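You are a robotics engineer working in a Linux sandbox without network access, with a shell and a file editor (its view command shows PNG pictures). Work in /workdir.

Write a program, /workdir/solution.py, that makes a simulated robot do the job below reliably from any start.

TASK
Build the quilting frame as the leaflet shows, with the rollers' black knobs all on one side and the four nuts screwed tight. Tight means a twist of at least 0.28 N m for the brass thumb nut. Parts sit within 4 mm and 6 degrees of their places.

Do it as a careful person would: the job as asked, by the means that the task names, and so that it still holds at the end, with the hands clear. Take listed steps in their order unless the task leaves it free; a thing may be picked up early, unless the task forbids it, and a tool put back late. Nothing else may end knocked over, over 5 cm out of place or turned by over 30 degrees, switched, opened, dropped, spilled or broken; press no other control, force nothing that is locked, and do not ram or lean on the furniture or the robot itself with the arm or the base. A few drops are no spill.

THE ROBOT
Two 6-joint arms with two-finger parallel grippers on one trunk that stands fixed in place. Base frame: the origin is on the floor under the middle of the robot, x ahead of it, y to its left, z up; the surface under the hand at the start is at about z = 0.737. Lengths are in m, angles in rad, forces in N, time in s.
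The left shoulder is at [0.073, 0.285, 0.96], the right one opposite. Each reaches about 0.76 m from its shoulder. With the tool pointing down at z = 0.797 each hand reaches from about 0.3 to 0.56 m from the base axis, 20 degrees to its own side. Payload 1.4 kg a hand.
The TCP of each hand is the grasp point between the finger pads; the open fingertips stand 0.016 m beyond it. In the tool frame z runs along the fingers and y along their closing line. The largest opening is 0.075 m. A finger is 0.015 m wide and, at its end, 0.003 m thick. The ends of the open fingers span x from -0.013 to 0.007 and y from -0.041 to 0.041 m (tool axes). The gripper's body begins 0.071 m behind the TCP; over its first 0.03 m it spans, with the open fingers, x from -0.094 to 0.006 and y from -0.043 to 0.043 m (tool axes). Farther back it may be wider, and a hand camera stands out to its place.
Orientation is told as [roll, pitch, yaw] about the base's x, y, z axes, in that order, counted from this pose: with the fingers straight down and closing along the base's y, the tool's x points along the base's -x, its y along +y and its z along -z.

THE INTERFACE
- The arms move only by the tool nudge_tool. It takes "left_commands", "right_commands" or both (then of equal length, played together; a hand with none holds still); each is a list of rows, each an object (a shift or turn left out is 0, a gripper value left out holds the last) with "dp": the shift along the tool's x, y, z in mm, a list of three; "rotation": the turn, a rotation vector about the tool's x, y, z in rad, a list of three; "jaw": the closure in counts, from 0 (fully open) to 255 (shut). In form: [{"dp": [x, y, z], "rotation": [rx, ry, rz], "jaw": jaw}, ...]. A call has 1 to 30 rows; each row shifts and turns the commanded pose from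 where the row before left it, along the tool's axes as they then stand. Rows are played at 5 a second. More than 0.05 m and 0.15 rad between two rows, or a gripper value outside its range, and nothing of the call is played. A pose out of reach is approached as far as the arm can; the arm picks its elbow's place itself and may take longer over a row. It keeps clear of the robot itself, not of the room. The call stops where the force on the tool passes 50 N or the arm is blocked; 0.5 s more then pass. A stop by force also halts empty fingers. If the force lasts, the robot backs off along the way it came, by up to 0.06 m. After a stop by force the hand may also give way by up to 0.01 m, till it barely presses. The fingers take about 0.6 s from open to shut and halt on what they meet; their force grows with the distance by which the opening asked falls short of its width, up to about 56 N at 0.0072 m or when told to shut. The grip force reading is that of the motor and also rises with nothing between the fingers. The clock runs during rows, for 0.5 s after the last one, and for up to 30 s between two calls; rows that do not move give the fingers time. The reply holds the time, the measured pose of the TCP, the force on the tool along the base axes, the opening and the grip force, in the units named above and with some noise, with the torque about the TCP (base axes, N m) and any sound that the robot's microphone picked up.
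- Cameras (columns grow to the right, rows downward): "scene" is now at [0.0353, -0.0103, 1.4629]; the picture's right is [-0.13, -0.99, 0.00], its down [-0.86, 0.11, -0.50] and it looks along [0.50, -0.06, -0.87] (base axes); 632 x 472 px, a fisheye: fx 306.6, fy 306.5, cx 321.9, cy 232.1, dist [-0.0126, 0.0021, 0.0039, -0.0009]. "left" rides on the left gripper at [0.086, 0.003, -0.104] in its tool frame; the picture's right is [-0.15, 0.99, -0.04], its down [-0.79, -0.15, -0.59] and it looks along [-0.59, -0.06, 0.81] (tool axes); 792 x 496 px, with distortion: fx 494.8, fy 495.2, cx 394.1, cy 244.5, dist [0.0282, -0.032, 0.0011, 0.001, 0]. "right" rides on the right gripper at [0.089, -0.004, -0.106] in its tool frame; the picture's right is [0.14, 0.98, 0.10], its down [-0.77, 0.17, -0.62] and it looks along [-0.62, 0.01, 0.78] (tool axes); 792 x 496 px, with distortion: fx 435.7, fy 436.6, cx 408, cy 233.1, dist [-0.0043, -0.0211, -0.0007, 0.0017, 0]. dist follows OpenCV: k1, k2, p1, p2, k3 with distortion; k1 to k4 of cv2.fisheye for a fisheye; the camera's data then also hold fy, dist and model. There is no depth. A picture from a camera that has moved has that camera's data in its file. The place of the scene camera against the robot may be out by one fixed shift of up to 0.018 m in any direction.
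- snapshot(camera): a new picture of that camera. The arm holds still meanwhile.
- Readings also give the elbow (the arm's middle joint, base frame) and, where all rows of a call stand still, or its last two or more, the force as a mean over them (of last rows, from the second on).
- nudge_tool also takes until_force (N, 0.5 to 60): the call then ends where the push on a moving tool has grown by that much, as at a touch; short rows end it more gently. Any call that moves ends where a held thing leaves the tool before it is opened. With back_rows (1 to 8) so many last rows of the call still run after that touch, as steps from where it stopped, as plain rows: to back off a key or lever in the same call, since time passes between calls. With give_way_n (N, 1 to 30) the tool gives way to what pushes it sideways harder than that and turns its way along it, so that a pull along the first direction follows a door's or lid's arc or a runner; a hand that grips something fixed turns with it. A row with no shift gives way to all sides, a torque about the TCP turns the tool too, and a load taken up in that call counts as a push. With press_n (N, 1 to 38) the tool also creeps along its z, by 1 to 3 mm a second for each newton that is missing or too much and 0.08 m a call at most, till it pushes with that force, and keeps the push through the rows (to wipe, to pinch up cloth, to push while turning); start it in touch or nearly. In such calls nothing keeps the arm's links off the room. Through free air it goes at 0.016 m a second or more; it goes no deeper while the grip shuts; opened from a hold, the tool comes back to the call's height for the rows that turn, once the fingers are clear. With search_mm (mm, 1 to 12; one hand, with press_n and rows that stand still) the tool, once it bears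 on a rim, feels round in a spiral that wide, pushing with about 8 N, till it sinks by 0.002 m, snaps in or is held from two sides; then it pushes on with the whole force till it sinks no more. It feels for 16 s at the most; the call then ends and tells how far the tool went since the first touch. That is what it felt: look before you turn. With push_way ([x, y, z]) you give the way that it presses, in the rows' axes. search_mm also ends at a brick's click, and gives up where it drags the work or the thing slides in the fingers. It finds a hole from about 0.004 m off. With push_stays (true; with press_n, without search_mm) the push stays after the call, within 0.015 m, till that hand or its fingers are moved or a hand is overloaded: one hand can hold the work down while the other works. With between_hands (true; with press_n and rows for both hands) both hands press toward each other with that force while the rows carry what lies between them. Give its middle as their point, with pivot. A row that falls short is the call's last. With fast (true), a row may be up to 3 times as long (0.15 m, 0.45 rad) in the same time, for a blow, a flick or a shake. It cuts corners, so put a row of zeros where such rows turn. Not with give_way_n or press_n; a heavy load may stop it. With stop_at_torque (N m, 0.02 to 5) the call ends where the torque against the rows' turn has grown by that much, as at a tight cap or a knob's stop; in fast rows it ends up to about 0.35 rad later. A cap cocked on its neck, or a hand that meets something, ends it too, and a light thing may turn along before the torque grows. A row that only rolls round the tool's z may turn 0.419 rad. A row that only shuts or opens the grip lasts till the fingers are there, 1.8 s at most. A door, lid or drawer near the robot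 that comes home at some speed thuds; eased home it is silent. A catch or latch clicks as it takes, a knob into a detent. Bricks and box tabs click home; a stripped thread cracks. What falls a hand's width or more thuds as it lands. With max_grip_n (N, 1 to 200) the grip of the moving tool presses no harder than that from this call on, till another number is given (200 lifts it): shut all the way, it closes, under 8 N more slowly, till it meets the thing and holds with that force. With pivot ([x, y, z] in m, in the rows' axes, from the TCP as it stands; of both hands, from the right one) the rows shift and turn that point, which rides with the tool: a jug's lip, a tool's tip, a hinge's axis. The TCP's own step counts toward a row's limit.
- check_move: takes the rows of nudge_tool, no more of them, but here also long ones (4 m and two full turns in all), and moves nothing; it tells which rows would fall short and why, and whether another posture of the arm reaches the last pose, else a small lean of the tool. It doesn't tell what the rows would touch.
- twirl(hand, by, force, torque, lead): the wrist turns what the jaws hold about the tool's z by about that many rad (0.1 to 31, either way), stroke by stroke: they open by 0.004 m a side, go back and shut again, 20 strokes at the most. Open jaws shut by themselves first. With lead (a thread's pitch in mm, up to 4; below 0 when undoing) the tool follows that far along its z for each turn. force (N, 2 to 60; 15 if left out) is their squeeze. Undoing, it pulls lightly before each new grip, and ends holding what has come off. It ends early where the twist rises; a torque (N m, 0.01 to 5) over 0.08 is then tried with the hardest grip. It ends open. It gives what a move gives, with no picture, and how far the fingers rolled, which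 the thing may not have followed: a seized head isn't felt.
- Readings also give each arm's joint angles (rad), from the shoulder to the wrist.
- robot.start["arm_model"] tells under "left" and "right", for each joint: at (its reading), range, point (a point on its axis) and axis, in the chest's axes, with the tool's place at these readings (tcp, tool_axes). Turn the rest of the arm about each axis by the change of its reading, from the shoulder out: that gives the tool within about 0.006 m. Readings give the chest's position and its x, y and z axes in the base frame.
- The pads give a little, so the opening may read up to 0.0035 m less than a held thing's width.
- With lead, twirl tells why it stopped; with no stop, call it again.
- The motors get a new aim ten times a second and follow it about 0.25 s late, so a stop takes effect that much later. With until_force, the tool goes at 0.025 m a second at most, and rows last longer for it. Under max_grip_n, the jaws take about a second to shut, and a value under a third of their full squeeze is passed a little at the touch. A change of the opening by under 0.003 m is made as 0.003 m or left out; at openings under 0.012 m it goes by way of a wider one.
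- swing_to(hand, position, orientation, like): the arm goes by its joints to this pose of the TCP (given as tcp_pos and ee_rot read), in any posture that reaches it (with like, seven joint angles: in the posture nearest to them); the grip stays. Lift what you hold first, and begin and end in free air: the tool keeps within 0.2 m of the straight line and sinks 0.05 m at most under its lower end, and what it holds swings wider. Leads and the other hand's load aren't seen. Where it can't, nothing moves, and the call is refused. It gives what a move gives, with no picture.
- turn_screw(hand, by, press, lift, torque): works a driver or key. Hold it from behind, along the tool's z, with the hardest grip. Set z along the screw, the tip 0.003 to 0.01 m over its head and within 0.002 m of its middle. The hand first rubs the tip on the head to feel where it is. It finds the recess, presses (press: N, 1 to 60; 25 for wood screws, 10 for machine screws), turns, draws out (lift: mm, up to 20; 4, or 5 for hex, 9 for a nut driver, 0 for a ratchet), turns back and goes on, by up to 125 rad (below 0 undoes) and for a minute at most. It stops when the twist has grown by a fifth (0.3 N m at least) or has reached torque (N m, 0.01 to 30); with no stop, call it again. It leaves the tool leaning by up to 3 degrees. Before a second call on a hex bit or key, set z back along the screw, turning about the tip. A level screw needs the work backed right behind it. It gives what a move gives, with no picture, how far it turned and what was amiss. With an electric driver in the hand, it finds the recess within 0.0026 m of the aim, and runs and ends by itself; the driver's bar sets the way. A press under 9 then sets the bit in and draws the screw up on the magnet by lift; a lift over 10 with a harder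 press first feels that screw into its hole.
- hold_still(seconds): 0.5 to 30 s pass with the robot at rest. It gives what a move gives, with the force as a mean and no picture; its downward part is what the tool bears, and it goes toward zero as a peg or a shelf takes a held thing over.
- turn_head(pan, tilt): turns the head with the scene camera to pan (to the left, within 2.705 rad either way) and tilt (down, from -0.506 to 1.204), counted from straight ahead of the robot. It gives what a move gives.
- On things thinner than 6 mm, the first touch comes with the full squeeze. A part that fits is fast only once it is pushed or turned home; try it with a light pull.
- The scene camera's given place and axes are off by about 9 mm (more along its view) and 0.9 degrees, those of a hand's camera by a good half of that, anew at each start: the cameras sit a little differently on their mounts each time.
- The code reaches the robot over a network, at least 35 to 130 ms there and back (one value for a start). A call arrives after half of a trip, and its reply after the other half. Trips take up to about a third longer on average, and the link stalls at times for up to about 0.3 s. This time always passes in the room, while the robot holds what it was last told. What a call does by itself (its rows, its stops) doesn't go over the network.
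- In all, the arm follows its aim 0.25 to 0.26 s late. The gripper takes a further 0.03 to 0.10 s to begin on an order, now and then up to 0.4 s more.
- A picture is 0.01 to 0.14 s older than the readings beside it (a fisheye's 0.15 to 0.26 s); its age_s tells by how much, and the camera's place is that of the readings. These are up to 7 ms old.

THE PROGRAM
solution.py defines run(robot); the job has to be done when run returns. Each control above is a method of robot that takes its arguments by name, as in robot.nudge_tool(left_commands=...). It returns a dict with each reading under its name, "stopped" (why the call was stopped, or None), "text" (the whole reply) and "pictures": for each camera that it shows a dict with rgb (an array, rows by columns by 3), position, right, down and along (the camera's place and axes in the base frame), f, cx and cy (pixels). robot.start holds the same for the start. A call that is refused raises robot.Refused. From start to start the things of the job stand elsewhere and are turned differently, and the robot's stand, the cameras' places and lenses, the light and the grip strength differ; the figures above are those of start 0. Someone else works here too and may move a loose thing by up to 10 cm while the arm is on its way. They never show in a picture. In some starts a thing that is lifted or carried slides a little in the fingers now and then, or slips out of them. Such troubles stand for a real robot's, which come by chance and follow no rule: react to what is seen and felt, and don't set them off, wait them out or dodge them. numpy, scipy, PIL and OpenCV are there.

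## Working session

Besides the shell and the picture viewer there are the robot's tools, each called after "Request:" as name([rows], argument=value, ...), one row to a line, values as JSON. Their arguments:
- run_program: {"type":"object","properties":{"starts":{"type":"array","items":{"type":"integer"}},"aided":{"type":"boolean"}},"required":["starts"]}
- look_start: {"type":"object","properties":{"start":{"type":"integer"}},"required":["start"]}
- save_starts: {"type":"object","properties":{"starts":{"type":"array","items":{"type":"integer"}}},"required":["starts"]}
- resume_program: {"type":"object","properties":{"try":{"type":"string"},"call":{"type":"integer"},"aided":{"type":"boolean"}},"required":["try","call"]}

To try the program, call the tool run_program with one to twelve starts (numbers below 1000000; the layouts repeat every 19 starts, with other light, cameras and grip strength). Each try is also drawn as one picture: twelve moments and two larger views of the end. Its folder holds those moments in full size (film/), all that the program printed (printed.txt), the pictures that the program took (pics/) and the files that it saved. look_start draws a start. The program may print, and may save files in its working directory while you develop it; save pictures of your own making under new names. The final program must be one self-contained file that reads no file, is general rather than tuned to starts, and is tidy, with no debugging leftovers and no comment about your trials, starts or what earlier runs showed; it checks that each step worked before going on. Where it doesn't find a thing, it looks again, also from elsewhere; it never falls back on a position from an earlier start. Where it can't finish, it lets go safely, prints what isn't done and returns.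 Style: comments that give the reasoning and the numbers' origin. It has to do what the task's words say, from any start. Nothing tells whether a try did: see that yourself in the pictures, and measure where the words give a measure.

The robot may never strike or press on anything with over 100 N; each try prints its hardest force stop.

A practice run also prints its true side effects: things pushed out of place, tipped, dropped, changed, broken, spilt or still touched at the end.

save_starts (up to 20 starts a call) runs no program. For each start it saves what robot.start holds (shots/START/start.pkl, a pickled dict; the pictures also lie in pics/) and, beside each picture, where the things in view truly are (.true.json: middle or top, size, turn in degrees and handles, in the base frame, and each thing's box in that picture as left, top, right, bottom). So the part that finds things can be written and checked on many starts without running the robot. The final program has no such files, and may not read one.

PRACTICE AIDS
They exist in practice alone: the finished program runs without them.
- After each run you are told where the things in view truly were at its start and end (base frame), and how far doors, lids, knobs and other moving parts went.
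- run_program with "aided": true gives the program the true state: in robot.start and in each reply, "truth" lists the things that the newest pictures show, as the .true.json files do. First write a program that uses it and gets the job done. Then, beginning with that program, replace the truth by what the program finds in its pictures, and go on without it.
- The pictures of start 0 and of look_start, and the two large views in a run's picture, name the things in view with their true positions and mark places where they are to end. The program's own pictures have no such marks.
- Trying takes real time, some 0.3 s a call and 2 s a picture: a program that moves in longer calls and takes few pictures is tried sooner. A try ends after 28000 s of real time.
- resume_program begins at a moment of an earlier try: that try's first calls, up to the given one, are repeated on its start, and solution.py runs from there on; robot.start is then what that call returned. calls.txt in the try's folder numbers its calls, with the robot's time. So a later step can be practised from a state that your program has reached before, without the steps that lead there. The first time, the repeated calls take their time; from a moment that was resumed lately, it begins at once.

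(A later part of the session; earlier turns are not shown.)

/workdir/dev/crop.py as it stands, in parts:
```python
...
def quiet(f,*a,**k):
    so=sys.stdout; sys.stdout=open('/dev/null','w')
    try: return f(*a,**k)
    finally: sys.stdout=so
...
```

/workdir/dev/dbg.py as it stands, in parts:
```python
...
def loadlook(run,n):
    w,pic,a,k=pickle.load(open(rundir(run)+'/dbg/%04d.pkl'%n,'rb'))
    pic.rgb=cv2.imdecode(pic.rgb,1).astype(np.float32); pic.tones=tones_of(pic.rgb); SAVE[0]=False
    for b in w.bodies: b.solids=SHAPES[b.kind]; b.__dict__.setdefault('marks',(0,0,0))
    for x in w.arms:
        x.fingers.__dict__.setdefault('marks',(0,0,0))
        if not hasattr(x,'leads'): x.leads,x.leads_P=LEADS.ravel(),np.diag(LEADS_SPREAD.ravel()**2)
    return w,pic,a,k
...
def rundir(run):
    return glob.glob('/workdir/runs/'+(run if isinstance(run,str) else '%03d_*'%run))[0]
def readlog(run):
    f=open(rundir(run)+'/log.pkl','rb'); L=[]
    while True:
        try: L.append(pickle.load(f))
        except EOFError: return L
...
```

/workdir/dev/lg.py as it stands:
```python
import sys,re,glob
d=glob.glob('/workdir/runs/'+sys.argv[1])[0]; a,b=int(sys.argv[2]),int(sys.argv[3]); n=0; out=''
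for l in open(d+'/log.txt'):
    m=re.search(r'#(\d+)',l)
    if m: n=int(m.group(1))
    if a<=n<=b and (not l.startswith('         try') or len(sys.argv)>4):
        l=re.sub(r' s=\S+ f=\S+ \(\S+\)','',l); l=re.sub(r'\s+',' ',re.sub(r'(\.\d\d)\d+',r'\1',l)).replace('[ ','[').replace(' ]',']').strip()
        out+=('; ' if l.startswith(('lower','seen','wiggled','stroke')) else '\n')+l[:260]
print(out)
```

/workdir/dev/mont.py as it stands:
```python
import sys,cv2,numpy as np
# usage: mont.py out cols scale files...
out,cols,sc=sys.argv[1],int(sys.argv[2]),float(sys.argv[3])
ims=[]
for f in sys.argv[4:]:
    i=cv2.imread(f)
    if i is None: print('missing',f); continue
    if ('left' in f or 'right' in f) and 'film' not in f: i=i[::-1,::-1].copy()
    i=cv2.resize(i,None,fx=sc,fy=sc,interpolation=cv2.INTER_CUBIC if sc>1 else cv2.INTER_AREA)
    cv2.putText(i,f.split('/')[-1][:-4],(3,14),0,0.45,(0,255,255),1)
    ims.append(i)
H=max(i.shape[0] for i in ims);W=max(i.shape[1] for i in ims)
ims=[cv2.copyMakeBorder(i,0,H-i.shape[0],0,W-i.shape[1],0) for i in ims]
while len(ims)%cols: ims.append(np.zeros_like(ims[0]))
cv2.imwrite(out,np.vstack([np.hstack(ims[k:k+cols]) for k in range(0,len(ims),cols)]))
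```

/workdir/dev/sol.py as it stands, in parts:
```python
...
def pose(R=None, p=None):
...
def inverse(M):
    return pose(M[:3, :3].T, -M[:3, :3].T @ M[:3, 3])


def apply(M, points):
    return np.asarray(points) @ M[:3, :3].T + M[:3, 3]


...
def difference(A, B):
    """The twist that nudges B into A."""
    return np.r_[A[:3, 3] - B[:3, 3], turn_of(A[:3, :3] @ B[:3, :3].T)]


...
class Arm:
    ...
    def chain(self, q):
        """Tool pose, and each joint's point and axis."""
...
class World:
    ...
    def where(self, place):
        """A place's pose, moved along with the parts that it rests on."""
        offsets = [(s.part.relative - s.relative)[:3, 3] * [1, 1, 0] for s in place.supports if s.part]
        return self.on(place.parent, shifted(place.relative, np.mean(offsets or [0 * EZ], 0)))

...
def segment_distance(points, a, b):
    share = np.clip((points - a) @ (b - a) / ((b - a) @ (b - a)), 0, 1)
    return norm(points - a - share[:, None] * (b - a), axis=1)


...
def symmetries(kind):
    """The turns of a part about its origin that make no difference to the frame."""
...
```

Request:
run_program(starts=[133,134,118,62,139,141,142,143,144,146,148,73], aided=true)

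```text
start 133: the program ran to its end; ended at 372 s after 160 calls; force stops 0; side effects: frame leg3 is still touched; picture: runs/029_start133/film.png
truly, at the start (base frame, m): frame leg middle [0.249, -0.373, 0.814], turned 86.0 degrees; frame leg middle [0.315, -0.377, 0.814], turned 86.0 degrees; frame leg middle [0.382, -0.381, 0.814], turned 86.0 degrees; frame leg middle [0.448, -0.385, 0.814], turned 86.0 degrees; notched rail middle [0.416, 0.18, 0.758], turned 169.0 degrees; notched rail middle [0.461, -0.455, 0.748], turned 6.0 degrees; quilt roller middle [0.396, 0.37, 0.763], turned -4.0 degrees; quilt roller middle [0.392, 0.314, 0.763], turned -4.0 degrees; quilt roller middle [0.388, 0.257, 0.763], turned -4.0 degrees; keeper bar middle [0.396, -0.304, 0.752], turned 173.0 degrees; keeper bar middle [0.214, -0.274, 0.752], turned 89.0 degrees; brass thumb nut middle [0.271, 0.118, 0.753], turned -53.0 degrees; brass thumb nut middle [0.269, 0.058, 0.753], turned 61.0 degrees; brass thumb nut middle [0.267, -0.017, 0.753], turned 53.0 degrees; brass thumb nut middle [0.258, -0.114, 0.753], turned -17.0 degrees; project board middle [0.372, -0.005, 0.753], turned -94.0 degrees
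truly, at the end (base frame, m): frame leg middle [0.249, -0.373, 0.814], turned 86.0 degrees; frame leg middle [0.316, -0.377, 0.814], turned 86.0 degrees; frame leg middle [0.469, -0.14, 0.867], turned 175.0 degrees; frame leg middle [0.484, 0.114, 0.814], turned -95.0 degrees; notched rail middle [0.416, 0.18, 0.758], turned 169.0 degrees; notched rail middle [0.461, -0.455, 0.748], turned 6.0 degrees; quilt roller middle [0.396, 0.37, 0.763], turned -4.0 degrees; quilt roller middle [0.392, 0.314, 0.763], turned -4.0 degrees; quilt roller middle [0.389, 0.257, 0.763], turned -4.0 degrees; keeper bar middle [0.396, -0.304, 0.752], turned 173.0 degrees; keeper bar middle [0.214, -0.274, 0.752], turned 89.0 degrees; brass thumb nut middle [0.271, 0.118, 0.753], turned -53.0 degrees; brass thumb nut middle [0.269, 0.058, 0.753], turned 61.0 degrees; brass thumb nut middle [0.267, -0.017, 0.753], turned 53.0 degrees; brass thumb nut middle [0.258, -0.114, 0.753], turned -17.0 degrees; frame base middle [0.406, -0.007, 0.756], turned -94.0 degrees
Trying again, as the left arm stopped: out of reach.
Trying again, as the left arm stopped: out of reach.
Giving up, as the left arm stopped: out of reach.
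Trying again, as the right arm stopped: out of reach.
Trying again, as the left arm stopped: out of reach.
Trying again, as the left arm stopped: out of reach.
Trying again, as the left arm stopped: out of reach.
Trying again, as the left arm stopped: out of reach.
Trying again, as the left arm stopped: out of reach.
Trying again, as the left arm stopped: out of reach.
The hands may not be clear of the work, as the left arm stopped: out of reach.
Not done: leg in place, leg in place, leg in place, rail in place, rail in place, roller in place, roller in p
real 521 s, cpu 50 s

start 134: the program ran to its end; ended at 2318 s after 1138 calls; force stops 0; side effects: none; picture: runs/029_start134/film.png
truly, at the start (base frame, m): frame leg middle [0.441, -0.342, 0.809], turned -87.0 degrees; frame leg middle [0.509, -0.341, 0.809], turned 91.0 degrees; frame leg middle [0.578, -0.34, 0.809], turned 91.0 degrees; frame leg middle [0.646, -0.339, 0.809], turned 91.0 degrees; notched rail middle [0.477, 0.266, 0.752], turned 170.0 degrees; notched rail middle [0.722, -0.29, 0.742], turned 90.0 degrees; quilt roller middle [0.534, 0.434, 0.757], turned 1.0 degrees; quilt roller middle [0.534, 0.375, 0.757], turned 1.0 degrees; quilt roller middle [0.535, 0.316, 0.757], turned 1.0 degrees; keeper bar middle [0.448, -0.197, 0.746], turned 174.0 degrees; keeper bar middle [0.496, -0.295, 0.746], turned 176.0 degrees; brass thumb nut middle [0.422, 0.128, 0.747], turned 94.0 degrees; brass thumb nut middle [0.402, 0.09, 0.747], turned -103.0 degrees; brass thumb nut middle [0.428, -0.026, 0.747], turned -177.0 degrees; brass thumb nut middle [0.401, -0.063, 0.747], turned -74.0 degrees
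truly, at the end (base frame, m): frame leg middle [0.492, 0.174, 0.809], turned -1.0 degrees; frame leg middle [0.497, -0.085, 0.809], turned 91.0 degrees; frame leg middle [0.639, 0.177, 0.809], turned 90.0 degrees; notched rail middle [0.566, 0.176, 0.84], turned -179.0 degrees; notched rail middle [0.57, -0.084, 0.84], turned -178.0 degrees; quilt roller middle [0.527, 0.041, 0.844], turned -89.0 degrees; quilt roller middle [0.569, 0.042, 0.844], turned -89.0 degrees; quilt roller middle [0.609, 0.043, 0.844], turned -89.0 degrees; keeper bar middle [0.565, 0.175, 0.857], turned -178.0 degrees; keeper bar middle [0.57, -0.083, 0.857], turned -178.0 degrees; brass thumb nut middle [0.639, 0.177, 0.87], turned -70.0 degrees; brass thumb nut middle [0.492, 0.174, 0.87], turned -23.0 degrees; brass thumb nut middle [0.644, -0.082, 0.87], turned 140.0 degrees; brass thumb nut middle [0.401, -0.063, 0.747], turned -74.0 degrees
Trying again, as a leg does not go in.
Trying again, as a leg does not go in.
Trying again, as a rail does not go in.
Trying again, as the left arm stopped: stopped in row 19 (left hand): the held thing left the tool; the comman
Trying again, as the left arm stopped: stopped in row 18 (left hand): the held thing left the tool; the comman
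Trying again, as the left arm stopped: stopped in row 17 (left hand): the held thing left the tool; the comman
Trying again, as the left arm stopped: stopped in row 30 (left hand): the held thing left the tool; the comman
Trying again, as the left arm stopped: stopped in row 15 (left hand): the held thing left the tool; the comman
Trying again, as the left arm stopped: stopped in row 23 (left hand): the held thing left the tool; the comman
Trying again, as the left arm stopped: stopped in row 30 (left hand): the held thing left the tool; the comman
Giving up, as the left arm stopped: stopped in row 21 (left hand): the held thing left the tool; the commanded
Not done: nut tight, nut tight, nut tight, nut in place.
real 3978 s, cpu 272 s

start 118: the program ran to its end; ended at 1278 s after 607 calls; force stops 0; side effects: none; picture: runs/029_start118/film.png
truly, at the start (base frame, m): frame leg middle [0.473, -0.389, 0.819], turned 95.0 degrees; frame leg middle [0.539, -0.383, 0.819], turned 95.0 degrees; frame leg middle [0.604, -0.378, 0.819], turned 95.0 degrees; frame leg middle [0.669, -0.373, 0.819], turned 95.0 degrees; notched rail middle [0.527, 0.178, 0.764], turned -165.0 degrees; notched rail middle [0.717, -0.037, 0.753], turned -86.0 degrees; quilt roller middle [0.511, 0.357, 0.77], turned 5.0 degrees; quilt roller middle [0.516, 0.301, 0.77], turned 5.0 degrees; quilt roller middle [0.52, 0.245, 0.77], turned 5.0 degrees; keeper bar middle [0.451, -0.298, 0.758], turned 174.0 degrees; keeper bar middle [0.625, -0.319, 0.758], turned 14.0 degrees; brass thumb nut middle [0.444, 0.072, 0.759], turned -146.0 degrees; brass thumb nut middle [0.437, -0.005, 0.759], turned 36.0 degrees; brass thumb nut middle [0.448, -0.049, 0.759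], turned 68.0 degrees; brass thumb nut middle [0.453, -0.086, 0.759], turned -52.0 degrees
truly, at the end (base frame, m): frame leg middle [0.636, -0.09, 0.819], turned 109.0 degrees; frame leg middle [0.629, 0.17, 0.768], turned 20.0 degrees; frame leg middle [0.427, 0.1, 0.82], turned 109.0 degrees; frame leg middle [0.503, -0.135, 0.819], turned 109.0 degrees; notched rail middle [0.494, 0.123, 0.84], turned -161.0 degrees; notched rail middle [0.513, -0.246, 0.764], turned -174.0 degrees; quilt roller middle [0.511, 0.357, 0.77], turned 5.0 degrees; quilt roller middle [0.516, 0.301, 0.77], turned 5.0 degrees; quilt roller middle [0.52, 0.245, 0.77], turned 5.0 degrees; keeper bar middle [0.45, -0.298, 0.758], turned 174.0 degrees; keeper bar middle [0.625, -0.319, 0.758], turned 14.0 degrees; brass thumb nut middle [0.399, 0.061, 0.759], turned -149.0 degrees; brass thumb nut middle [0.422, -0.009, 0.759], turned 33.0 degrees; brass thumb nut middle [0.437, -0.053, 0.759], turned 74.0 degrees; brass thumb nut middle [0.448, -0.087, 0.759], turned -53.0 degrees
Trying again, as a rail cannot be put down with this grip.
Trying again, as a rail does not go in.
Trying again, as a rail does not sit right.
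Trying again, as a rail does not sit right.
Trying again, as a rail does not sit right.
Trying again, as a rail does not sit right.
Trying again, as a rail does not sit right.
Trying again, as a rail does not sit right.
Giving up, as a rail does not sit right.
Not done: rail in place, rail in place, roller in place, roller in place, roller in place, keeper in place, ke
real 2088 s, cpu 303 s

start 62: the program ran to its end; ended at 2521 s after 1249 calls; force stops 0; side effects: none; picture: runs/029_start62/film.png
truly, at the start (base frame, m): frame leg middle [0.391, -0.415, 0.824], turned -91.0 degrees; frame leg middle [0.459, -0.42, 0.824], turned 85.0 degrees; frame leg middle [0.526, -0.426, 0.824], turned 85.0 degrees; frame leg middle [0.593, -0.431, 0.824], turned 85.0 degrees; notched rail middle [0.339, 0.043, 0.756], turned 92.0 degrees; notched rail middle [0.446, -0.225, 0.768], turned -16.0 degrees; quilt roller middle [0.554, 0.337, 0.773], turned -5.0 degrees; quilt roller middle [0.55, 0.28, 0.773], turned -5.0 degrees; quilt roller middle [0.545, 0.222, 0.773], turned -5.0 degrees; keeper bar middle [0.503, -0.325, 0.762], turned 0.0 degrees; keeper bar middle [0.509, -0.377, 0.762], turned -173.0 degrees; brass thumb nut middle [0.427, 0.095, 0.763], turned -129.0 degrees; brass thumb nut middle [0.425, -0.019, 0.763], turned -15.0 degrees; brass thumb nut middle [0.407, -0.096, 0.763], turned 125.0 degrees; brass thumb nut middle [0.393, -0.147, 0.763], turned -16.0 degrees
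truly, at the end (base frame, m): frame leg middle [0.492, 0.086, 0.824], turned -7.0 degrees; frame leg middle [0.614, -0.18, 0.824], turned 83.0 degrees; frame leg middle [0.636, 0.073, 0.824], turned 83.0 degrees; frame leg middle [0.47, -0.168, 0.824], turned 83.0 degrees; notched rail middle [0.563, 0.079, 0.854], turned 175.0 degrees; notched rail middle [0.542, -0.174, 0.854], turned -5.0 degrees; quilt roller middle [0.512, -0.049, 0.859], turned -95.0 degrees; quilt roller middle [0.552, -0.052, 0.859], turned -95.0 degrees; quilt roller middle [0.593, -0.056, 0.859], turned -95.0 degrees; keeper bar middle [0.564, 0.079, 0.872], turned -5.0 degrees; keeper bar middle [0.542, -0.174, 0.872], turned 175.0 degrees; brass thumb nut middle [0.636, 0.073, 0.884], turned -97.0 degrees; brass thumb nut middle [0.492, 0.086, 0.884], turned 24.0 degrees; brass thumb nut middle [0.614, -0.18, 0.884], turned -172.0 degrees; brass thumb nut middle [0.47, -0.167, 0.884], turned -77.0 degrees
The frame is built and its four nuts are tight.
real 4427 s, cpu 261 s

start 139: the program ran to its end; ended at 1595 s after 804 calls; force stops 0; side effects: none; picture: runs/029_start139/film.png
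truly, at the start (base frame, m): frame leg middle [0.38, -0.323, 0.812], turned 90.0 degrees; frame leg middle [0.448, -0.323, 0.812], turned 90.0 degrees; frame leg middle [0.515, -0.324, 0.812], turned 90.0 degrees; frame leg middle [0.583, -0.324, 0.812], turned 90.0 degrees; notched rail middle [0.477, 0.259, 0.755], turned -178.0 degrees; notched rail middle [0.313, 0.026, 0.746], turned -92.0 degrees; quilt roller middle [0.485, 0.438, 0.761], turned 0.0 degrees; quilt roller middle [0.485, 0.381, 0.761], turned 0.0 degrees; quilt roller middle [0.485, 0.323, 0.761], turned 0.0 degrees; keeper bar middle [0.518, -0.179, 0.75], turned -172.0 degrees; keeper bar middle [0.493, -0.274, 0.75], turned -180.0 degrees; brass thumb nut middle [0.348, 0.17, 0.751], turned 1.0 degrees; brass thumb nut middle [0.369, 0.12, 0.751], turned 64.0 degrees; brass thumb nut middle [0.374, 0.019, 0.751], turned -76.0 degrees; brass thumb nut middle [0.381, -0.042, 0.751], turned -154.0 degrees; project board middle [0.483, 0.057, 0.751], turned -90.0 degrees
truly, at the end (base frame, m): frame leg middle [0.586, 0.183, 0.812], turned 177.0 degrees; frame leg middle [0.441, 0.184, 0.812], turned 179.0 degrees; frame leg middle [0.579, -0.073, 0.828], turned 180.0 degrees; frame leg middle [0.437, -0.071, 0.813], turned 90.0 degrees; notched rail middle [0.514, 0.183, 0.842], turned 179.0 degrees; notched rail middle [0.507, -0.071, 0.851], turned 179.0 degrees; quilt roller middle [0.469, 0.053, 0.849], turned -92.0 degrees; quilt roller middle [0.51, 0.052, 0.852], turned -92.0 degrees; quilt roller middle [0.55, 0.052, 0.854], turned -92.0 degrees; keeper bar middle [0.513, 0.184, 0.859], turned 179.0 degrees; keeper bar middle [0.506, -0.071, 0.868], turned 179.0 degrees;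 brass thumb nut middle [0.349, 0.17, 0.751], turned 1.0 degrees; brass thumb nut middle [0.586, 0.183, 0.872], turned 97.0 degrees; brass thumb nut middle [0.374, 0.019, 0.751], turned -76.0 degrees; brass thumb nut middle [0.51, -0.137, 0.751], turned 141.0 degrees
Trying again, as a rail does not go in.
Trying again, as a nut does not sit right.
Trying again, as a nut does not sit right.
Trying again, as a nut does not sit right.
Trying again, as the base is no longer where it was.
Trying again, as a nut does not sit right.
Trying again, as a nut does not sit right.
Trying again, as a nut does not sit right.
Giving up, as the base is no longer where it was.
Not done: nut tight, nut in place, nut in place, nut in place.
real 2750 s, cpu 267 s

start 141: the program ran to its end; ended at 3650 s after 1539 calls; force stops 0; side effects: none; picture: runs/029_start141/film.png
truly, at the start (base frame, m): frame leg middle [0.391, -0.404, 0.824], turned 88.0 degrees; frame leg middle [0.459, -0.406, 0.824], turned 88.0 degrees; frame leg middle [0.527, -0.408, 0.824], turned 88.0 degrees; notched rail middle [0.518, 0.173, 0.767], turned 175.0 degrees; notched rail middle [0.535, -0.477, 0.755], turned -9.0 degrees; quilt roller middle [0.513, 0.36, 0.773], turned -2.0 degrees; quilt roller middle [0.512, 0.302, 0.773], turned -2.0 degrees; quilt roller middle [0.51, 0.244, 0.773], turned -2.0 degrees; keeper bar middle [0.507, -0.294, 0.761], turned 152.0 degrees; keeper bar middle [0.443, -0.337, 0.761], turned -12.0 degrees; brass thumb nut middle [0.387, 0.093, 0.762], turned 82.0 degrees; brass thumb nut middle [0.383, -0.015, 0.762], turned -26.0 degrees; brass thumb nut middle [0.381, -0.068, 0.762], turned -170.0 degrees; brass thumb nut middle [0.397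, -0.132, 0.762], turned -85.0 degrees; project board middle [0.503, -0.024, 0.762], turned -92.0 degrees; frame base middle [0.537, -0.025, 0.765], turned -92.0 degrees
truly, at the end (base frame, m): frame leg middle [0.469, 0.106, 0.824], turned 176.0 degrees; frame leg middle [0.614, 0.101, 0.824], turned 178.0 degrees; frame leg middle [0.46, -0.15, 0.824], turned 88.0 degrees; notched rail middle [0.543, 0.103, 0.854], turned 178.0 degrees; notched rail middle [0.533, -0.153, 0.854], turned -2.0 degrees; quilt roller middle [0.497, -0.028, 0.859], turned -92.0 degrees; quilt roller middle [0.538, -0.029, 0.859], turned -92.0 degrees; quilt roller middle [0.578, -0.031, 0.859], turned -92.0 degrees; keeper bar middle [0.533, -0.152, 0.872], turned 178.0 degrees; keeper bar middle [0.541, 0.104, 0.871], turned -2.0 degrees; brass thumb nut middle [0.614, 0.101, 0.884], turned 111.0 degrees; brass thumb nut middle [0.469, 0.106, 0.884], turned -52.0 degrees; brass thumb nut middle [0.378, -0.081, 0.768], turned -166.0 degrees; brass thumb nut middle [0.606, -0.155, 0.884], turned -84.0 degrees
Trying again, as the left arm stopped: stopped in row 24 (left hand): the held thing left the tool; the comman
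Trying again, as a nut has moved.
Trying again, as the hand does not get to a nut.
Trying again, as a nut is no longer where it was.
Trying again, as no nut is to be seen.
Trying again, as no nut is to be seen.
Trying again, as no nut is to be seen.
Trying again, as no nut is to be seen.
Giving up, as no nut is to be seen.
Not done: nut tight, nut tight, nut tight, nut in place.
real 4590 s, cpu 649 s

start 142: the program ran to its end; ended at 3336 s after 1610 calls; force stops 0; side effects: none; picture: runs/029_start142/film.png
truly, at the start (base frame, m): frame leg middle [0.39, -0.275, 0.824], turned 87.0 degrees; frame leg middle [0.456, -0.278, 0.824], turned 87.0 degrees; notched rail middle [0.389, 0.323, 0.768], turned -11.0 degrees; notched rail middle [0.506, -0.12, 0.768], turned -16.0 degrees; quilt roller middle [0.526, 0.469, 0.774], turned -3.0 degrees; quilt roller middle [0.523, 0.412, 0.774], turned -3.0 degrees; quilt roller middle [0.52, 0.355, 0.774], turned -3.0 degrees; keeper bar middle [0.585, -0.19, 0.763], turned 20.0 degrees; keeper bar middle [0.575, -0.331, 0.757], turned 175.0 degrees; brass thumb nut middle [0.396, 0.189, 0.764], turned 78.0 degrees; brass thumb nut middle [0.408, 0.137, 0.764], turned 136.0 degrees; brass thumb nut middle [0.411, 0.065, 0.764], turned -166.0 degrees; brass thumb nut middle [0.396, 0.013, 0.764], turned -67.0 degrees; project board middle [0.507, 0.094, 0.764], turned -93.0 degrees; frame base middle [0.541, 0.093, 0.767], turned -93.0 degrees
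truly, at the end (base frame, m): frame leg middle [0.618, 0.214, 0.824], turned 175.0 degrees; frame leg middle [0.6, -0.036, 0.824], turned 84.0 degrees; frame leg middle [0.476, 0.224, 0.824], turned -6.0 degrees; frame leg middle [0.459, -0.026, 0.824], turned 84.0 degrees; notched rail middle [0.546, 0.219, 0.854], turned -5.0 degrees; notched rail middle [0.53, -0.031, 0.854], turned -4.0 degrees; quilt roller middle [0.499, 0.102, 0.858], turned 86.0 degrees; quilt roller middle [0.538, 0.089, 0.858], turned -94.0 degrees; quilt roller middle [0.578, 0.086, 0.858], turned -94.0 degrees; keeper bar middle [0.546, 0.219, 0.871], turned -5.0 degrees; keeper bar middle [0.529, -0.031, 0.871], turned 176.0 degrees; brass thumb nut middle [0.618, 0.214, 0.883], turned -3.0 degrees; brass thumb nut middle [0.476, 0.224, 0.883], turned 34.0 degrees; brass thumb nut middle [0.459, -0.026, 0.883], turned 67.0 degrees; brass thumb nut middle [0.6, -0.036, 0.883], turned -87.0 degrees
Trying again, as a keeper is not where it was expected.
Trying again, as a keeper is not where it was expected.
Trying again, as a keeper is not where it was expected.
Trying again, as a keeper is not where it was expected.
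Trying again, as a keeper is not where it was expected.
Trying again, as the right arm stopped: stopped in row 6 (right hand): the held thing left the tool; the comma
Trying again, as the left arm stopped: stopped in row 6 (left hand): the held thing left the tool; the command
Trying again, as the left arm stopped: stopped in row 10 (left hand): the held thing left the tool; the comman
Trying again, as the left arm stopped: stopped in row 20 (left hand): the held thing left the tool; the comman
Trying again, as the hand does not get to a nut.
Trying again, as a nut is no longer where it was.
The frame is built and its four nuts are tight.
real 5219 s, cpu 519 s

start 143: the program ran to its end; ended at 720 s after 303 calls; force stops 0; side effects: none; picture: runs/029_start143/film.png
truly, at the start (base frame, m): frame leg middle [0.456, -0.245, 0.81], turned 93.0 degrees; frame leg middle [0.521, -0.242, 0.81], turned 93.0 degrees; frame leg middle [0.586, -0.239, 0.81], turned 93.0 degrees; frame leg middle [0.652, -0.236, 0.81], turned -174.0 degrees; notched rail middle [0.533, 0.332, 0.755], turned 180.0 degrees; notched rail middle [0.718, -0.185, 0.746], turned 97.0 degrees; quilt roller middle [0.521, 0.496, 0.761], turned 3.0 degrees; quilt roller middle [0.524, 0.44, 0.761], turned 3.0 degrees; quilt roller middle [0.526, 0.384, 0.761], turned 3.0 degrees; keeper bar middle [0.575, -0.123, 0.75], turned 179.0 degrees; keeper bar middle [0.556, -0.158, 0.75], turned 180.0 degrees; brass thumb nut middle [0.433, 0.204, 0.751], turned -131.0 degrees; brass thumb nut middle [0.445, 0.133, 0.751], turned 27.0 degrees; brass thumb nut middle [0.401, 0.094, 0.751], turned 75.0 degrees; brass thumb nut middle [0.408, 0.008, 0.751], turned -67.0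 degrees
truly, at the end (base frame, m): frame leg middle [0.5, 0.003, 0.81], turned 92.0 degrees; frame leg middle [0.639, 0.007, 0.81], turned 1.0 degrees; frame leg middle [0.585, -0.24, 0.81], turned 92.0 degrees; frame leg middle [0.631, 0.253, 0.81], turned -88.0 degrees; notched rail middle [0.532, 0.332, 0.755], turned 180.0 degrees; notched rail middle [0.448, -0.039, 0.755], turned 92.0 degrees; quilt roller middle [0.521, 0.496, 0.761], turned 2.0 degrees; quilt roller middle [0.523, 0.44, 0.761], turned 2.0 degrees; quilt roller middle [0.526, 0.384, 0.761], turned 2.0 degrees; keeper bar middle [0.573, -0.123, 0.75], turned 179.0 degrees; keeper bar middle [0.554, -0.158, 0.75], turned 180.0 degrees; brass thumb nut middle [0.432, 0.204, 0.751], turned -131.0 degrees; brass thumb nut middle [0.444, 0.133, 0.751], turned 27.0 degrees; brass thumb nut middle [0.4, 0.094, 0.751], turned 75.0 degrees; brass thumb nut middle [0.407, 0.008, 0.751], turned -67.0 degrees
Trying again, as the right arm stopped: out of reach.
Trying again, as the right arm stopped: out of reach.
Trying again, as the right arm stopped: out of reach.
Trying again, as the right arm stopped: out of reach.
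Trying again, as the right arm stopped: out of reach.
Trying again, as the right arm stopped: out of reach.
Trying again, as the right arm stopped: out of reach.
Giving up, as the right arm stopped: out of reach.
Not done: leg in place, leg in place, rail in place, rail in place, roller in place, roller in place, roller i
real 983 s, cpu 112 s

start 144: the program ran to its end; ended at 371 s after 192 calls; force stops 0; side effects: frame leg1 is still touched; picture: runs/029_start144/film.png
truly, at the start (base frame, m): frame leg middle [0.35, -0.402, 0.814], turned 87.0 degrees; frame leg middle [0.419, -0.406, 0.814], turned 83.0 degrees; frame leg middle [0.489, -0.41, 0.814], turned -96.0 degrees; notched rail middle [0.494, 0.202, 0.755], turned 172.0 degrees; notched rail middle [0.461, -0.223, 0.755], turned 171.0 degrees; quilt roller middle [0.497, 0.381, 0.761], turned -3.0 degrees; quilt roller middle [0.494, 0.321, 0.761], turned -3.0 degrees; quilt roller middle [0.491, 0.261, 0.761], turned -3.0 degrees; keeper bar middle [0.31, -0.295, 0.749], turned 87.0 degrees; keeper bar middle [0.529, -0.317, 0.749], turned -144.0 degrees; brass thumb nut middle [0.36, 0.072, 0.75], turned 63.0 degrees; brass thumb nut middle [0.331, 0.027, 0.75], turned -14.0 degrees; brass thumb nut middle [0.384, -0.02, 0.75], turned 76.0 degrees; brass thumb nut middle [0.365, -0.078, 0.75], turned 83.0 degrees; project board middle [0.476, -0.014, 0.75], turned -93.0 degrees; frame base middle [0.511, -0.016, 0.753], turned -93.0 degrees
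truly, at the end (base frame, m): frame leg middle [0.427, -0.144, 0.847], turned -93.0 degrees; frame leg middle [0.441, 0.119, 0.814], turned -92.0 degrees; frame leg middle [0.578, -0.152, 0.814], turned -94.0 degrees; frame leg middle [0.59, 0.112, 0.814], turned 177.0 degrees; notched rail middle [0.494, 0.202, 0.755], turned 172.0 degrees; notched rail middle [0.461, -0.223, 0.755], turned 171.0 degrees; quilt roller middle [0.497, 0.381, 0.761], turned -3.0 degrees; quilt roller middle [0.494, 0.321, 0.761], turned -3.0 degrees; quilt roller middle [0.491, 0.261, 0.761], turned -3.0 degrees; keeper bar middle [0.31, -0.295, 0.749], turned 87.0 degrees; keeper bar middle [0.529, -0.317, 0.749], turned -144.0 degrees; brass thumb nut middle [0.36, 0.072, 0.75], turned 63.0 degrees; brass thumb nut middle [0.331, 0.027, 0.75], turned -14.0 degrees; brass thumb nut middle [0.384, -0.02, 0.75], turned 76.0 degrees; brass thumb nut middle [0.365, -0.078, 0.75], turned 83.0 degrees; project board middle [0.476, -0.014, 0.75], turned -93.0 degrees
Trying again, as the left arm stopped: out of reach.
Trying again, as the left arm stopped: out of reach.
Giving up, as the left arm stopped: out of reach.
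Trying again, as the right arm stopped: out of reach.
Trying again, as the left arm stopped: out of reach.
Trying again, as the left arm stopped: out of reach.
Trying again, as the left arm stopped: out of reach.
Trying again, as the left arm stopped: out of reach.
Trying again, as the left arm stopped: out of reach.
Trying again, as the left arm stopped: out of reach.
The hands may not be clear of the work, as the left arm stopped: out of reach.
Not done: leg in place, rail in place, rail in place, roller in place, roller in place, roller in place, keepe
real 555 s, cpu 62 s

start 146: the program ran to its end; ended at 2602 s after 1200 calls; force stops 0; side effects: none; picture: runs/029_start146/film.png
truly, at the start (base frame, m): frame leg middle [0.388, -0.258, 0.824], turned 91.0 degrees; frame leg middle [0.458, -0.257, 0.824], turned 91.0 degrees; frame leg middle [0.527, -0.255, 0.824], turned 91.0 degrees; frame leg middle [0.596, -0.253, 0.824], turned 91.0 degrees; notched rail middle [0.498, 0.354, 0.766], turned -170.0 degrees; notched rail middle [0.334, -0.094, 0.766], turned 100.0 degrees; quilt roller middle [0.475, 0.528, 0.771], turned 1.0 degrees; quilt roller middle [0.476, 0.469, 0.771], turned 1.0 degrees; quilt roller middle [0.478, 0.409, 0.771], turned 1.0 degrees; keeper bar middle [0.492, -0.12, 0.76], turned -178.0 degrees; keeper bar middle [0.483, -0.176, 0.76], turned 169.0 degrees; brass thumb nut middle [0.351, 0.222, 0.761], turned -112.0 degrees; brass thumb nut middle [0.37, 0.182, 0.761], turned 72.0 degrees; brass thumb nut middle [0.383, 0.094, 0.761], turned -150.0 degrees; brass thumb nut middle [0.372, 0.052, 0.761], turned -160.0 degrees; project board middle [0.484, 0.136, 0.761], turned -89.0 degrees
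truly, at the end (base frame, m): frame leg middle [0.588, 0.269, 0.824], turned 178.0 degrees; frame leg middle [0.44, 0.27, 0.824], turned 177.0 degrees; frame leg middle [0.586, 0.007, 0.824], turned -2.0 degrees; frame leg middle [0.437, 0.008, 0.824], turned 178.0 degrees; notched rail middle [0.514, 0.27, 0.855], turned 179.0 degrees; notched rail middle [0.511, 0.008, 0.855], turned 179.0 degrees; quilt roller middle [0.471, 0.135, 0.859], turned -91.0 degrees; quilt roller middle [0.513, 0.134, 0.859], turned -91.0 degrees; quilt roller middle [0.554, 0.134, 0.859], turned -91.0 degrees; keeper bar middle [0.514, 0.269, 0.872], turned 179.0 degrees; keeper bar middle [0.512, 0.007, 0.872], turned 180.0 degrees; brass thumb nut middle [0.44, 0.27, 0.885], turned 155.0 degrees; brass thumb nut middle [0.588, 0.269, 0.885], turned 83.0 degrees; brass thumb nut middle [0.437, 0.008, 0.885], turned -89.0 degrees; brass thumb nut middle [0.586, 0.007, 0.885], turned -140.0 degrees
Trying again, as the left arm stopped: stopped in row 22 (left hand): the held thing left the tool; the comman
Trying again, as the left arm stopped: stopped in row 19 (left hand): the held thing left the tool; the comman
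Trying again, as the left arm stopped: stopped in row 19 (left hand): the held thing left the tool; the comman
Trying again, as the left arm stopped: stopped in row 27 (left hand): the held thing left the tool; the comman
Trying again, as the left arm stopped: stopped in row 18 (left hand): the held thing left the tool; the comman
Trying again, as the left arm stopped: stopped in row 18 (left hand): the held thing left the tool; the comman
Trying again, as the left arm stopped: stopped in row 17 (left hand): the held thing left the tool; the comman
Trying again, as the left arm stopped: stopped in row 18 (left hand): the held thing left the tool; the comman
Trying again, as the left arm stopped: stopped in row 19 (left hand): the held thing left the tool; the comman
Trying again, as the left arm stopped: stopped in row 16 (left hand): the held thing left the tool; the comman
Giving up, as the left arm stopped: stopped in row 18 (left hand): the held thing left the tool; the commanded
Not done: nut tight, nut tight, nut tight, nut tight.
real 4648 s, cpu 270 s

start 148: the program ran to its end; ended at 2756 s after 1362 calls; force stops 0; side effects: none; picture: runs/029_start148/film.png
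truly, at the start (base frame, m): frame leg middle [0.398, -0.257, 0.814], turned 89.0 degrees; frame leg middle [0.465, -0.258, 0.814], turned 180.0 degrees; frame leg middle [0.532, -0.26, 0.814], turned 92.0 degrees; frame leg middle [0.599, -0.261, 0.814], turned 89.0 degrees; notched rail middle [0.469, 0.352, 0.757], turned -2.0 degrees; notched rail middle [0.433, -0.079, 0.757], turned 8.0 degrees; quilt roller middle [0.514, 0.498, 0.763], turned -1.0 degrees; quilt roller middle [0.513, 0.441, 0.763], turned -1.0 degrees; quilt roller middle [0.511, 0.383, 0.763], turned -1.0 degrees; keeper bar middle [0.552, -0.128, 0.752], turned 178.0 degrees; keeper bar middle [0.528, -0.2, 0.752], turned -174.0 degrees; brass thumb nut middle [0.369, 0.214, 0.753], turned 158.0 degrees; brass thumb nut middle [0.407, 0.147, 0.753], turned 132.0 degrees; brass thumb nut middle [0.398, 0.106, 0.753], turned -30.0 degrees; brass thumb nut middle [0.4, 0.009, 0.753], turned -21.0 degrees; project board middle [0.506, 0.119, 0.753], turned -91.0 degrees
truly, at the end (base frame, m): frame leg middle [0.602, 0.264, 0.814], turned 164.0 degrees; frame leg middle [0.463, 0.303, 0.814], turned -108.0 degrees; frame leg middle [0.533, 0.021, 0.814], turned -18.0 degrees; frame leg middle [0.395, 0.06, 0.814], turned 74.0 degrees; notched rail middle [0.533, 0.283, 0.844], turned -16.0 degrees; notched rail middle [0.464, 0.04, 0.844], turned -15.0 degrees; quilt roller middle [0.459, 0.168, 0.848], turned -106.0 degrees; quilt roller middle [0.497, 0.157, 0.848], turned -106.0 degrees; quilt roller middle [0.536, 0.146, 0.848], turned -106.0 degrees; keeper bar middle [0.533, 0.283, 0.861], turned -16.0 degrees; keeper bar middle [0.464, 0.041, 0.861], turned 164.0 degrees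; brass thumb nut middle [0.463, 0.303, 0.873], turned 68.0 degrees; brass thumb nut middle [0.602, 0.264, 0.873], turned -14.0 degrees; brass thumb nut middle [0.395, 0.06, 0.873], turned 173.0 degrees; brass thumb nut middle [0.533, 0.021, 0.873], turned -47.0 degrees
Trying again, as the left arm stopped: stopped in row 20 (left hand): the held thing left the tool; the comman
Trying again, as the left arm stopped: stopped in row 20 (left hand): the held thing left the tool; the comman
Trying again, as the left arm stopped: stopped in row 22 (left hand): the held thing left the tool; the comman
Trying again, as the left arm stopped: stopped in row 23 (left hand): the held thing left the tool; the comman
Trying again, as the grip missed a nut on its stud.
Trying again, as the grip missed a nut on its stud.
The frame is built and its four nuts are tight.
real 4674 s, cpu 279 s

start 73: the program ran to its end; ended at 2575 s after 1192 calls; force stops 0; side effects: none; picture: runs/029_start73/film.png
truly, at the start (base frame, m): frame leg middle [0.305, -0.287, 0.824], turned 92.0 degrees; frame leg middle [0.374, -0.285, 0.824], turned 177.0 degrees; frame leg middle [0.443, -0.283, 0.824], turned 92.0 degrees; frame leg middle [0.512, -0.281, 0.824], turned -86.0 degrees; notched rail middle [0.406, 0.311, 0.766], turned -7.0 degrees; notched rail middle [0.224, 0.063, 0.762], turned 104.0 degrees; quilt roller middle [0.387, 0.494, 0.772], turned 2.0 degrees; quilt roller middle [0.389, 0.435, 0.772], turned 2.0 degrees; quilt roller middle [0.391, 0.376, 0.772], turned 2.0 degrees; keeper bar middle [0.288, -0.138, 0.76], turned 87.0 degrees; keeper bar middle [0.466, -0.191, 0.76], turned 31.0 degrees; brass thumb nut middle [0.28, 0.215, 0.761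], turned 86.0 degrees; brass thumb nut middle [0.296, 0.133, 0.761], turned -63.0 degrees; brass thumb nut middle [0.294, 0.079, 0.761], turned 80.0 degrees; brass thumb nut middle [0.288, -0.021, 0.761], turned -90.0 degrees; frame base middle [0.432, 0.105, 0.764], turned -88.0 degrees
truly, at the end (base frame, m): frame leg middle [0.504, 0.238, 0.824], turned 90.0 degrees; frame leg middle [0.356, 0.234, 0.824], turned -91.0 degrees; frame leg middle [0.362, -0.025, 0.824], turned 179.0 degrees; frame leg middle [0.509, -0.022, 0.824], turned 0.0 degrees; notched rail middle [0.43, 0.235, 0.854], turned 1.0 degrees; notched rail middle [0.436, -0.024, 0.854], turned 2.0 degrees; quilt roller middle [0.392, 0.101, 0.859], turned -88.0 degrees; quilt roller middle [0.433, 0.101, 0.859], turned -89.0 degrees; quilt roller middle [0.474, 0.102, 0.859], turned -89.0 degrees; keeper bar middle [0.43, 0.236, 0.872], turned -179.0 degrees; keeper bar middle [0.436, -0.023, 0.872], turned 1.0 degrees; brass thumb nut middle [0.504, 0.238, 0.885], turned -160.0 degrees; brass thumb nut middle [0.356, 0.234, 0.885], turned -120.0 degrees; brass thumb nut middle [0.509, -0.022, 0.885], turned 33.0 degrees; brass thumb nut middle [0.362, -0.025, 0.885], turned 179.0 degrees
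Trying again, as the left arm stopped: stopped in row 30 (left hand): the held thing left the tool; the comman
Trying again, as the hand does not get to a nut.
Trying again, as a nut is no longer where it was.
Trying again, as a nut is not where it was expected.
Trying again, as the hand does not get to a nut.
The frame is built and its four nuts are tight.
real 4147 s, cpu 316 s
```

```bash
cd /workdir; for s in 133 144 143; do echo == $s; grep -n -m3 -B4 -A1 'nudge_tool:' runs/029_start$s/log.txt | cut -c1-420 | sed 's/ s=\S* f=\S* (\S*)//'; done
```

```text
== 133
93-  look #105 right cam 0.6mm 0.11deg  leg4:0.77/59 ERR[-0.2 -0.4 -0.4] tilt 1/0.2
94-      seen 15.2
95-Trying again, as a leg does not go in.
96-  look #110 scene cam 0.6mm 0.05deg  rai7:0.62/111
97:   #113 nudge_tool: None left hand out of reach, approached as far as the arm can: row 15 (row 15: the arm would meet the other arm; short by 0.013 m and 0.0 rad)
98-Trying again, as the left arm stopped: out of reach.
99-  look #117 scene cam 0.3mm 0.02deg  rai7:0.61/111
100:   #120 nudge_tool: None left hand out of reach, approached as far as the arm can: row 15 (row 15: the arm would meet the other arm; short by 0.013 m and 0.0 rad)
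101-Trying again, as the left arm stopped: out of reach.
102:   #122 nudge_tool: None left hand out of reach, approached as far as the arm can: row 5 (row 5: the arm would meet the other arm; short by 0.004 m and 0.0 rad)
103-Trying again, as the left arm stopped: out of reach.
== 144
107-TAKE leg 3 right True 15.000001167724301 0.024036400959978374
108-  look #152 right cam 2.0mm 0.24deg  leg2:0.63/61
109-  look #154 right cam 0.8mm 0.09deg 
110-  look #160 right cam 0.9mm 0.13deg  leg2:0.80/63[-0.1 -0.3 -1.2][ 0.3  0.3 -0.2] ERR[-1.8  1.4  0.3] tilt 1/1.1
111:   #163 nudge_tool: None left hand out of reach, approached as far as the arm can: row 30 (row 30: the arm would meet the other arm; short by 0.02 m and 0.035 rad)
112-Trying again, as the left arm stopped: out of reach.
113:   #165 nudge_tool: None left hand out of reach, approached as far as the arm can: row 1 (row 1: the arm would meet the other arm; short by 0.01 m and 0.017 rad)
114-Trying again, as the left arm stopped: out of reach.
115:   #167 nudge_tool: None left hand out of reach, approached as far as the arm can: row 1 (row 1: the arm would meet the other arm; short by 0.009 m and 0.0 rad)
116-Trying again, as the left arm stopped: out of reach.
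== 143
136-TAKE leg 2 left True 30.00000000009925 0.02256861046333298
137-  look #210 left cam 3.6mm 0.66deg 
138-  look #212 left cam 2.2mm 0.33deg 
139-  look #218 left cam 0.8mm 0.03deg  leg2:0.80/54 ERR[ 0.3 -1.4  0.9] tilt 1/0.9
140:   #222 nudge_tool: None right hand out of reach, approached as far as the arm can: row 9 (row 9: the arm would meet the other arm; short by 0.007 m and 0.017 rad)
141-Trying again, as the right arm stopped: out of reach.
142-  look #226 scene cam 1.1mm 0.10deg  boa0:0.64/134 leg2:0.86/14 leg4:0.47/29 rol9:0.52/29
143:   #229 nudge_tool: None right hand out of reach, approached as far as the arm can: row 9 (row 9: the arm would meet the other arm; short by 0.009 m and 0.017 rad)
144-Trying again, as the right arm stopped: out of reach.
145-  look #233 scene cam 0.6mm 0.05deg  boa0:0.65/134 leg2:0.86/12 leg4:0.49/29 rol9:0.52/28
146:   #236 nudge_tool: None right hand out of reach, approached as far as the arm can: row 8 (row 8: the arm would meet the other arm; short by 0.008 m and 0.017 rad)
147-Trying again, as the right arm stopped: out of reach.
```

```bash
cd /workdir && python3 dev/lg.py 029_start133 62 106 | cut -c1-200; cat > /tmp/t4.py <<'E'
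import sys; sys.path.insert(0,'/workdir/dev')
from crop import *
for run,ns in (('029_start133',(113,122)),('029_start144',(163,167)),('029_start143',(222,229))):
    L=readlog(run); w=loadlook(run,14)[0]
    for n in ns:
        r=L[n][2]; S=[]
        for a in w.arms:
            q=np.array(r[a.name+'_joint angles'])[JOINTS]; M,P,_=a.chain(q)
            S.append(dict(upper=(P[1],P[2]),fore=(P[2],P[3]),w1=(P[3],P[4]),hand=(apply(M,a.wrist),apply(M,[-.044,0,-.07])),fing=(apply(M,[-.044,0,-.07]),M[:3,3]),cam=(apply(M,[-.03,0,-.12]),apply(M,[.09,0,-.12]))))
        d=sorted((segment_distance(np.linspace(*u,30),*v).min(),i,j) for i,u in S[0].items() for j,v in S[1].items())
        print(run,n,[(round(x*1000),i,j) for x,i,j in d[:5]])
a=w.arms[0]; M,P,A=a.chain(a.zero); print(apply(inverse(M),P)*1000,a.wrist*1000)
E
python3 /tmp/t4.py
```

```text
look #63 right cam 1.1mm 0.14deg
sits [-0. -0.2 -0.1 3.8 -0.9 0.4] 0.76
TAKE leg 1 right True 15.00 0.02
look #69 right cam 1.0mm 0.25deg leg3:0.60/16
look #71 right cam 0.2mm 0.06deg
look #78 right cam 0.8mm 0.05deg leg4:0.77/70[-0.5 -0.2 -1.1][0.1 -0.1 -0.2] ERR[-1. 0.5 0.1] tilt 0/0.2
look #82 left cam 1.9mm 0.71deg leg4:0.88/39
look #83 right cam 0.5mm 0.04deg leg4:0.74/66 ERR[-0.4 0.1 -0.1] tilt 0/0.3
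look #85 left cam 0.3mm 0.03deg leg4:0.88/32
look #86 right cam 0.4mm 0.08deg leg4:0.76/64 ERR[-0.3 -0.6 -0.] tilt 0/0.2
look #89 left cam 0.2mm 0.02deg leg4:0.87/32
look #90 right cam 0.4mm 0.06deg leg4:0.79/63 ERR[0. 0. -0.2] tilt 0/0.2; lower 8.4 14.4
look #92 left cam 0.2mm 0.04deg leg4:0.85/29
look #93 right cam 0.7mm 0.06deg leg4:0.76/58 ERR[-0. 0.1 -0.4] tilt 0/0.4; seen 15.2; wiggled 17.0; lower 6.0 15.1
look #96 left cam 0.1mm 0.02deg leg4:0.89/22
look #97 right cam 0.1mm 0.02deg leg4:0.77/59 ERR[-0.2 -0.4 -0.4] tilt 1/0.5; seen 15.1; wiggled 14.8; lower 3.8 15.4
look #100 left cam 0.1mm 0.01deg leg4:0.88/21
look #101 right cam 0.1mm 0.13deg leg4:0.77/59 ERR[-0.5 -0.4 -0.4] tilt 1/0.2; seen 15.2; wiggled 14.9; lower 3.9 15.4
look #104 left cam 0.1mm 0.01deg leg4:0.89/22
look #105 right cam 0.6mm 0.11deg leg4:0.77/59 ERR[-0.2 -0.4 -0.4] tilt 1/0.2; seen 15.2
Trying again, as a leg does not go in.Traceback (most recent call last):
  File "/tmp/t4.py", line 4, in <module>
    L=readlog(run); w=loadlook(run,14)[0]
                      ~~~~~~~~^^^^^^^^
  File "/workdir/dev/dbg.py", line 62, in loadlook
    w,pic,a,k=pickle.load(open(rundir(run)+'/dbg/%04d.pkl'%n,'rb'))
                          ~~~~^^^^^^^^^^^^^^^^^^^^^^^^^^^^^^^^^^^^
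FileNotFoundError: [Errno 2] No such file or directory: '/workdir/runs/029_start133/dbg/0014.pkl'
```

```bash
cd /workdir && sed -i "s/w=loadlook(run,14)\[0\]/w=loadlook(run,int(sorted(glob.glob(rundir(run)+'\/dbg\/*.pkl'))[3][-8:-4]))[0]/" /tmp/t4.py; python3 /tmp/t4.py; cat > dev/tip.py <<'E'
"""estimated offset of the held part from its nearest free place at each look"""
import sys; sys.path.insert(0,'/workdir/dev')
from crop import *
run=sys.argv[1]; L=readlog(run)
for f in sorted(glob.glob(rundir(run)+'/dbg/*.pkl')):
    n=int(f[-8:-4])
    if int(sys.argv[2])<=n<=int(sys.argv[3]):
        w,pic=quiet(load,run,n); a=pic.arm
        if not a or not a.held: continue
        h=a.held; p=min((p for p in w.builder.places if p.kind==h.kind and not p.part),key=lambda p:norm((w.where(p)-h.pose)[:3,3]))
        G=min((w.where(p)@S for S in symmetries(h.kind)),key=lambda G:norm(difference(G,h.pose)[3:])); t=pose(p=-EZ*TENON*w.mm*(h.kind=='leg'))
        r=[r for _,_,r in L[:n] if 'left_tcp_pos' in r][-1]
        print(n,a.name,difference(h.pose@t,G@t)*1000,'F',r[a.name+'_contact_force'])
E
python3 dev/tip.py 029_start133 80 106; python3 dev/mont.py pics/a.png 2 1 runs/029_start133/dbg/{0092,0093,0104,0105}.jpg
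```

```text
029_start133 113 [(111, 'w1', 'upper'), (123, 'w1', 'fore'), (149, 'hand', 'upper'), (160, 'hand', 'fore'), (161, 'cam', 'upper')]
029_start133 122 [(118, 'w1', 'fore'), (120, 'w1', 'upper'), (156, 'hand', 'fore'), (157, 'hand', 'upper'), (160, 'fore', 'fore')]
029_start144 163 [(111, 'w1', 'fore'), (148, 'hand', 'fore'), (151, 'fing', 'hand'), (151, 'fing', 'fing'), (154, 'fing', 'fore')]
029_start144 167 [(111, 'w1', 'fore'), (148, 'hand', 'fore'), (150, 'fing', 'hand'), (151, 'fing', 'fing'), (154, 'fing', 'fore')]
029_start143 222 [(115, 'upper', 'w1'), (125, 'fore', 'w1'), (145, 'upper', 'hand'), (149, 'upper', 'cam'), (163, 'upper', 'fing')]
029_start143 229 [(115, 'upper', 'w1'), (123, 'fore', 'w1'), (146, 'upper', 'hand'), (149, 'upper', 'cam'), (162, 'fore', 'hand')]
[[ 197.8 -167.7   86.7]
 [ 181.4 -156.3   45.9]
 [ 162.7 -142.6 -217.1]
 [ -43.9    0.2 -240.2]
 [ -76.5   22.5 -166.3]
 [ -44.     0.  -130.9]] [ -44.     0.  -166.3]
83 right [ 0.7 -3.6 33.4 -2.8 -5.4 -2.5] F [-11.5, -5.9, -2.5]
86 right [ 0.3 -1.2 19.5 -1.8  1.8 -1.2] F [1.0, -0.4, 3.6]
90 right [-0.3  0.3 19.4 -4.   0.8  4.8] F [3.1, 2.0, -0.9]
93 right [-2.6 -0.6 15.2 -2.6  6.2 -1. ] F [2.2, 1.0, 7.5]
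97 right [-2.1 -0.6 15.1  3.9  7.6  1. ] F [7.0, 2.0, 11.6]
101 right [-2.  -0.6 15.2  3.2  0.3  3.2] F [4.0, 2.4, 10.6]
105 right [-2.2 -0.7 15.2  2.   3.3 -3.1] F [4.1, 2.3, 10.5]
```

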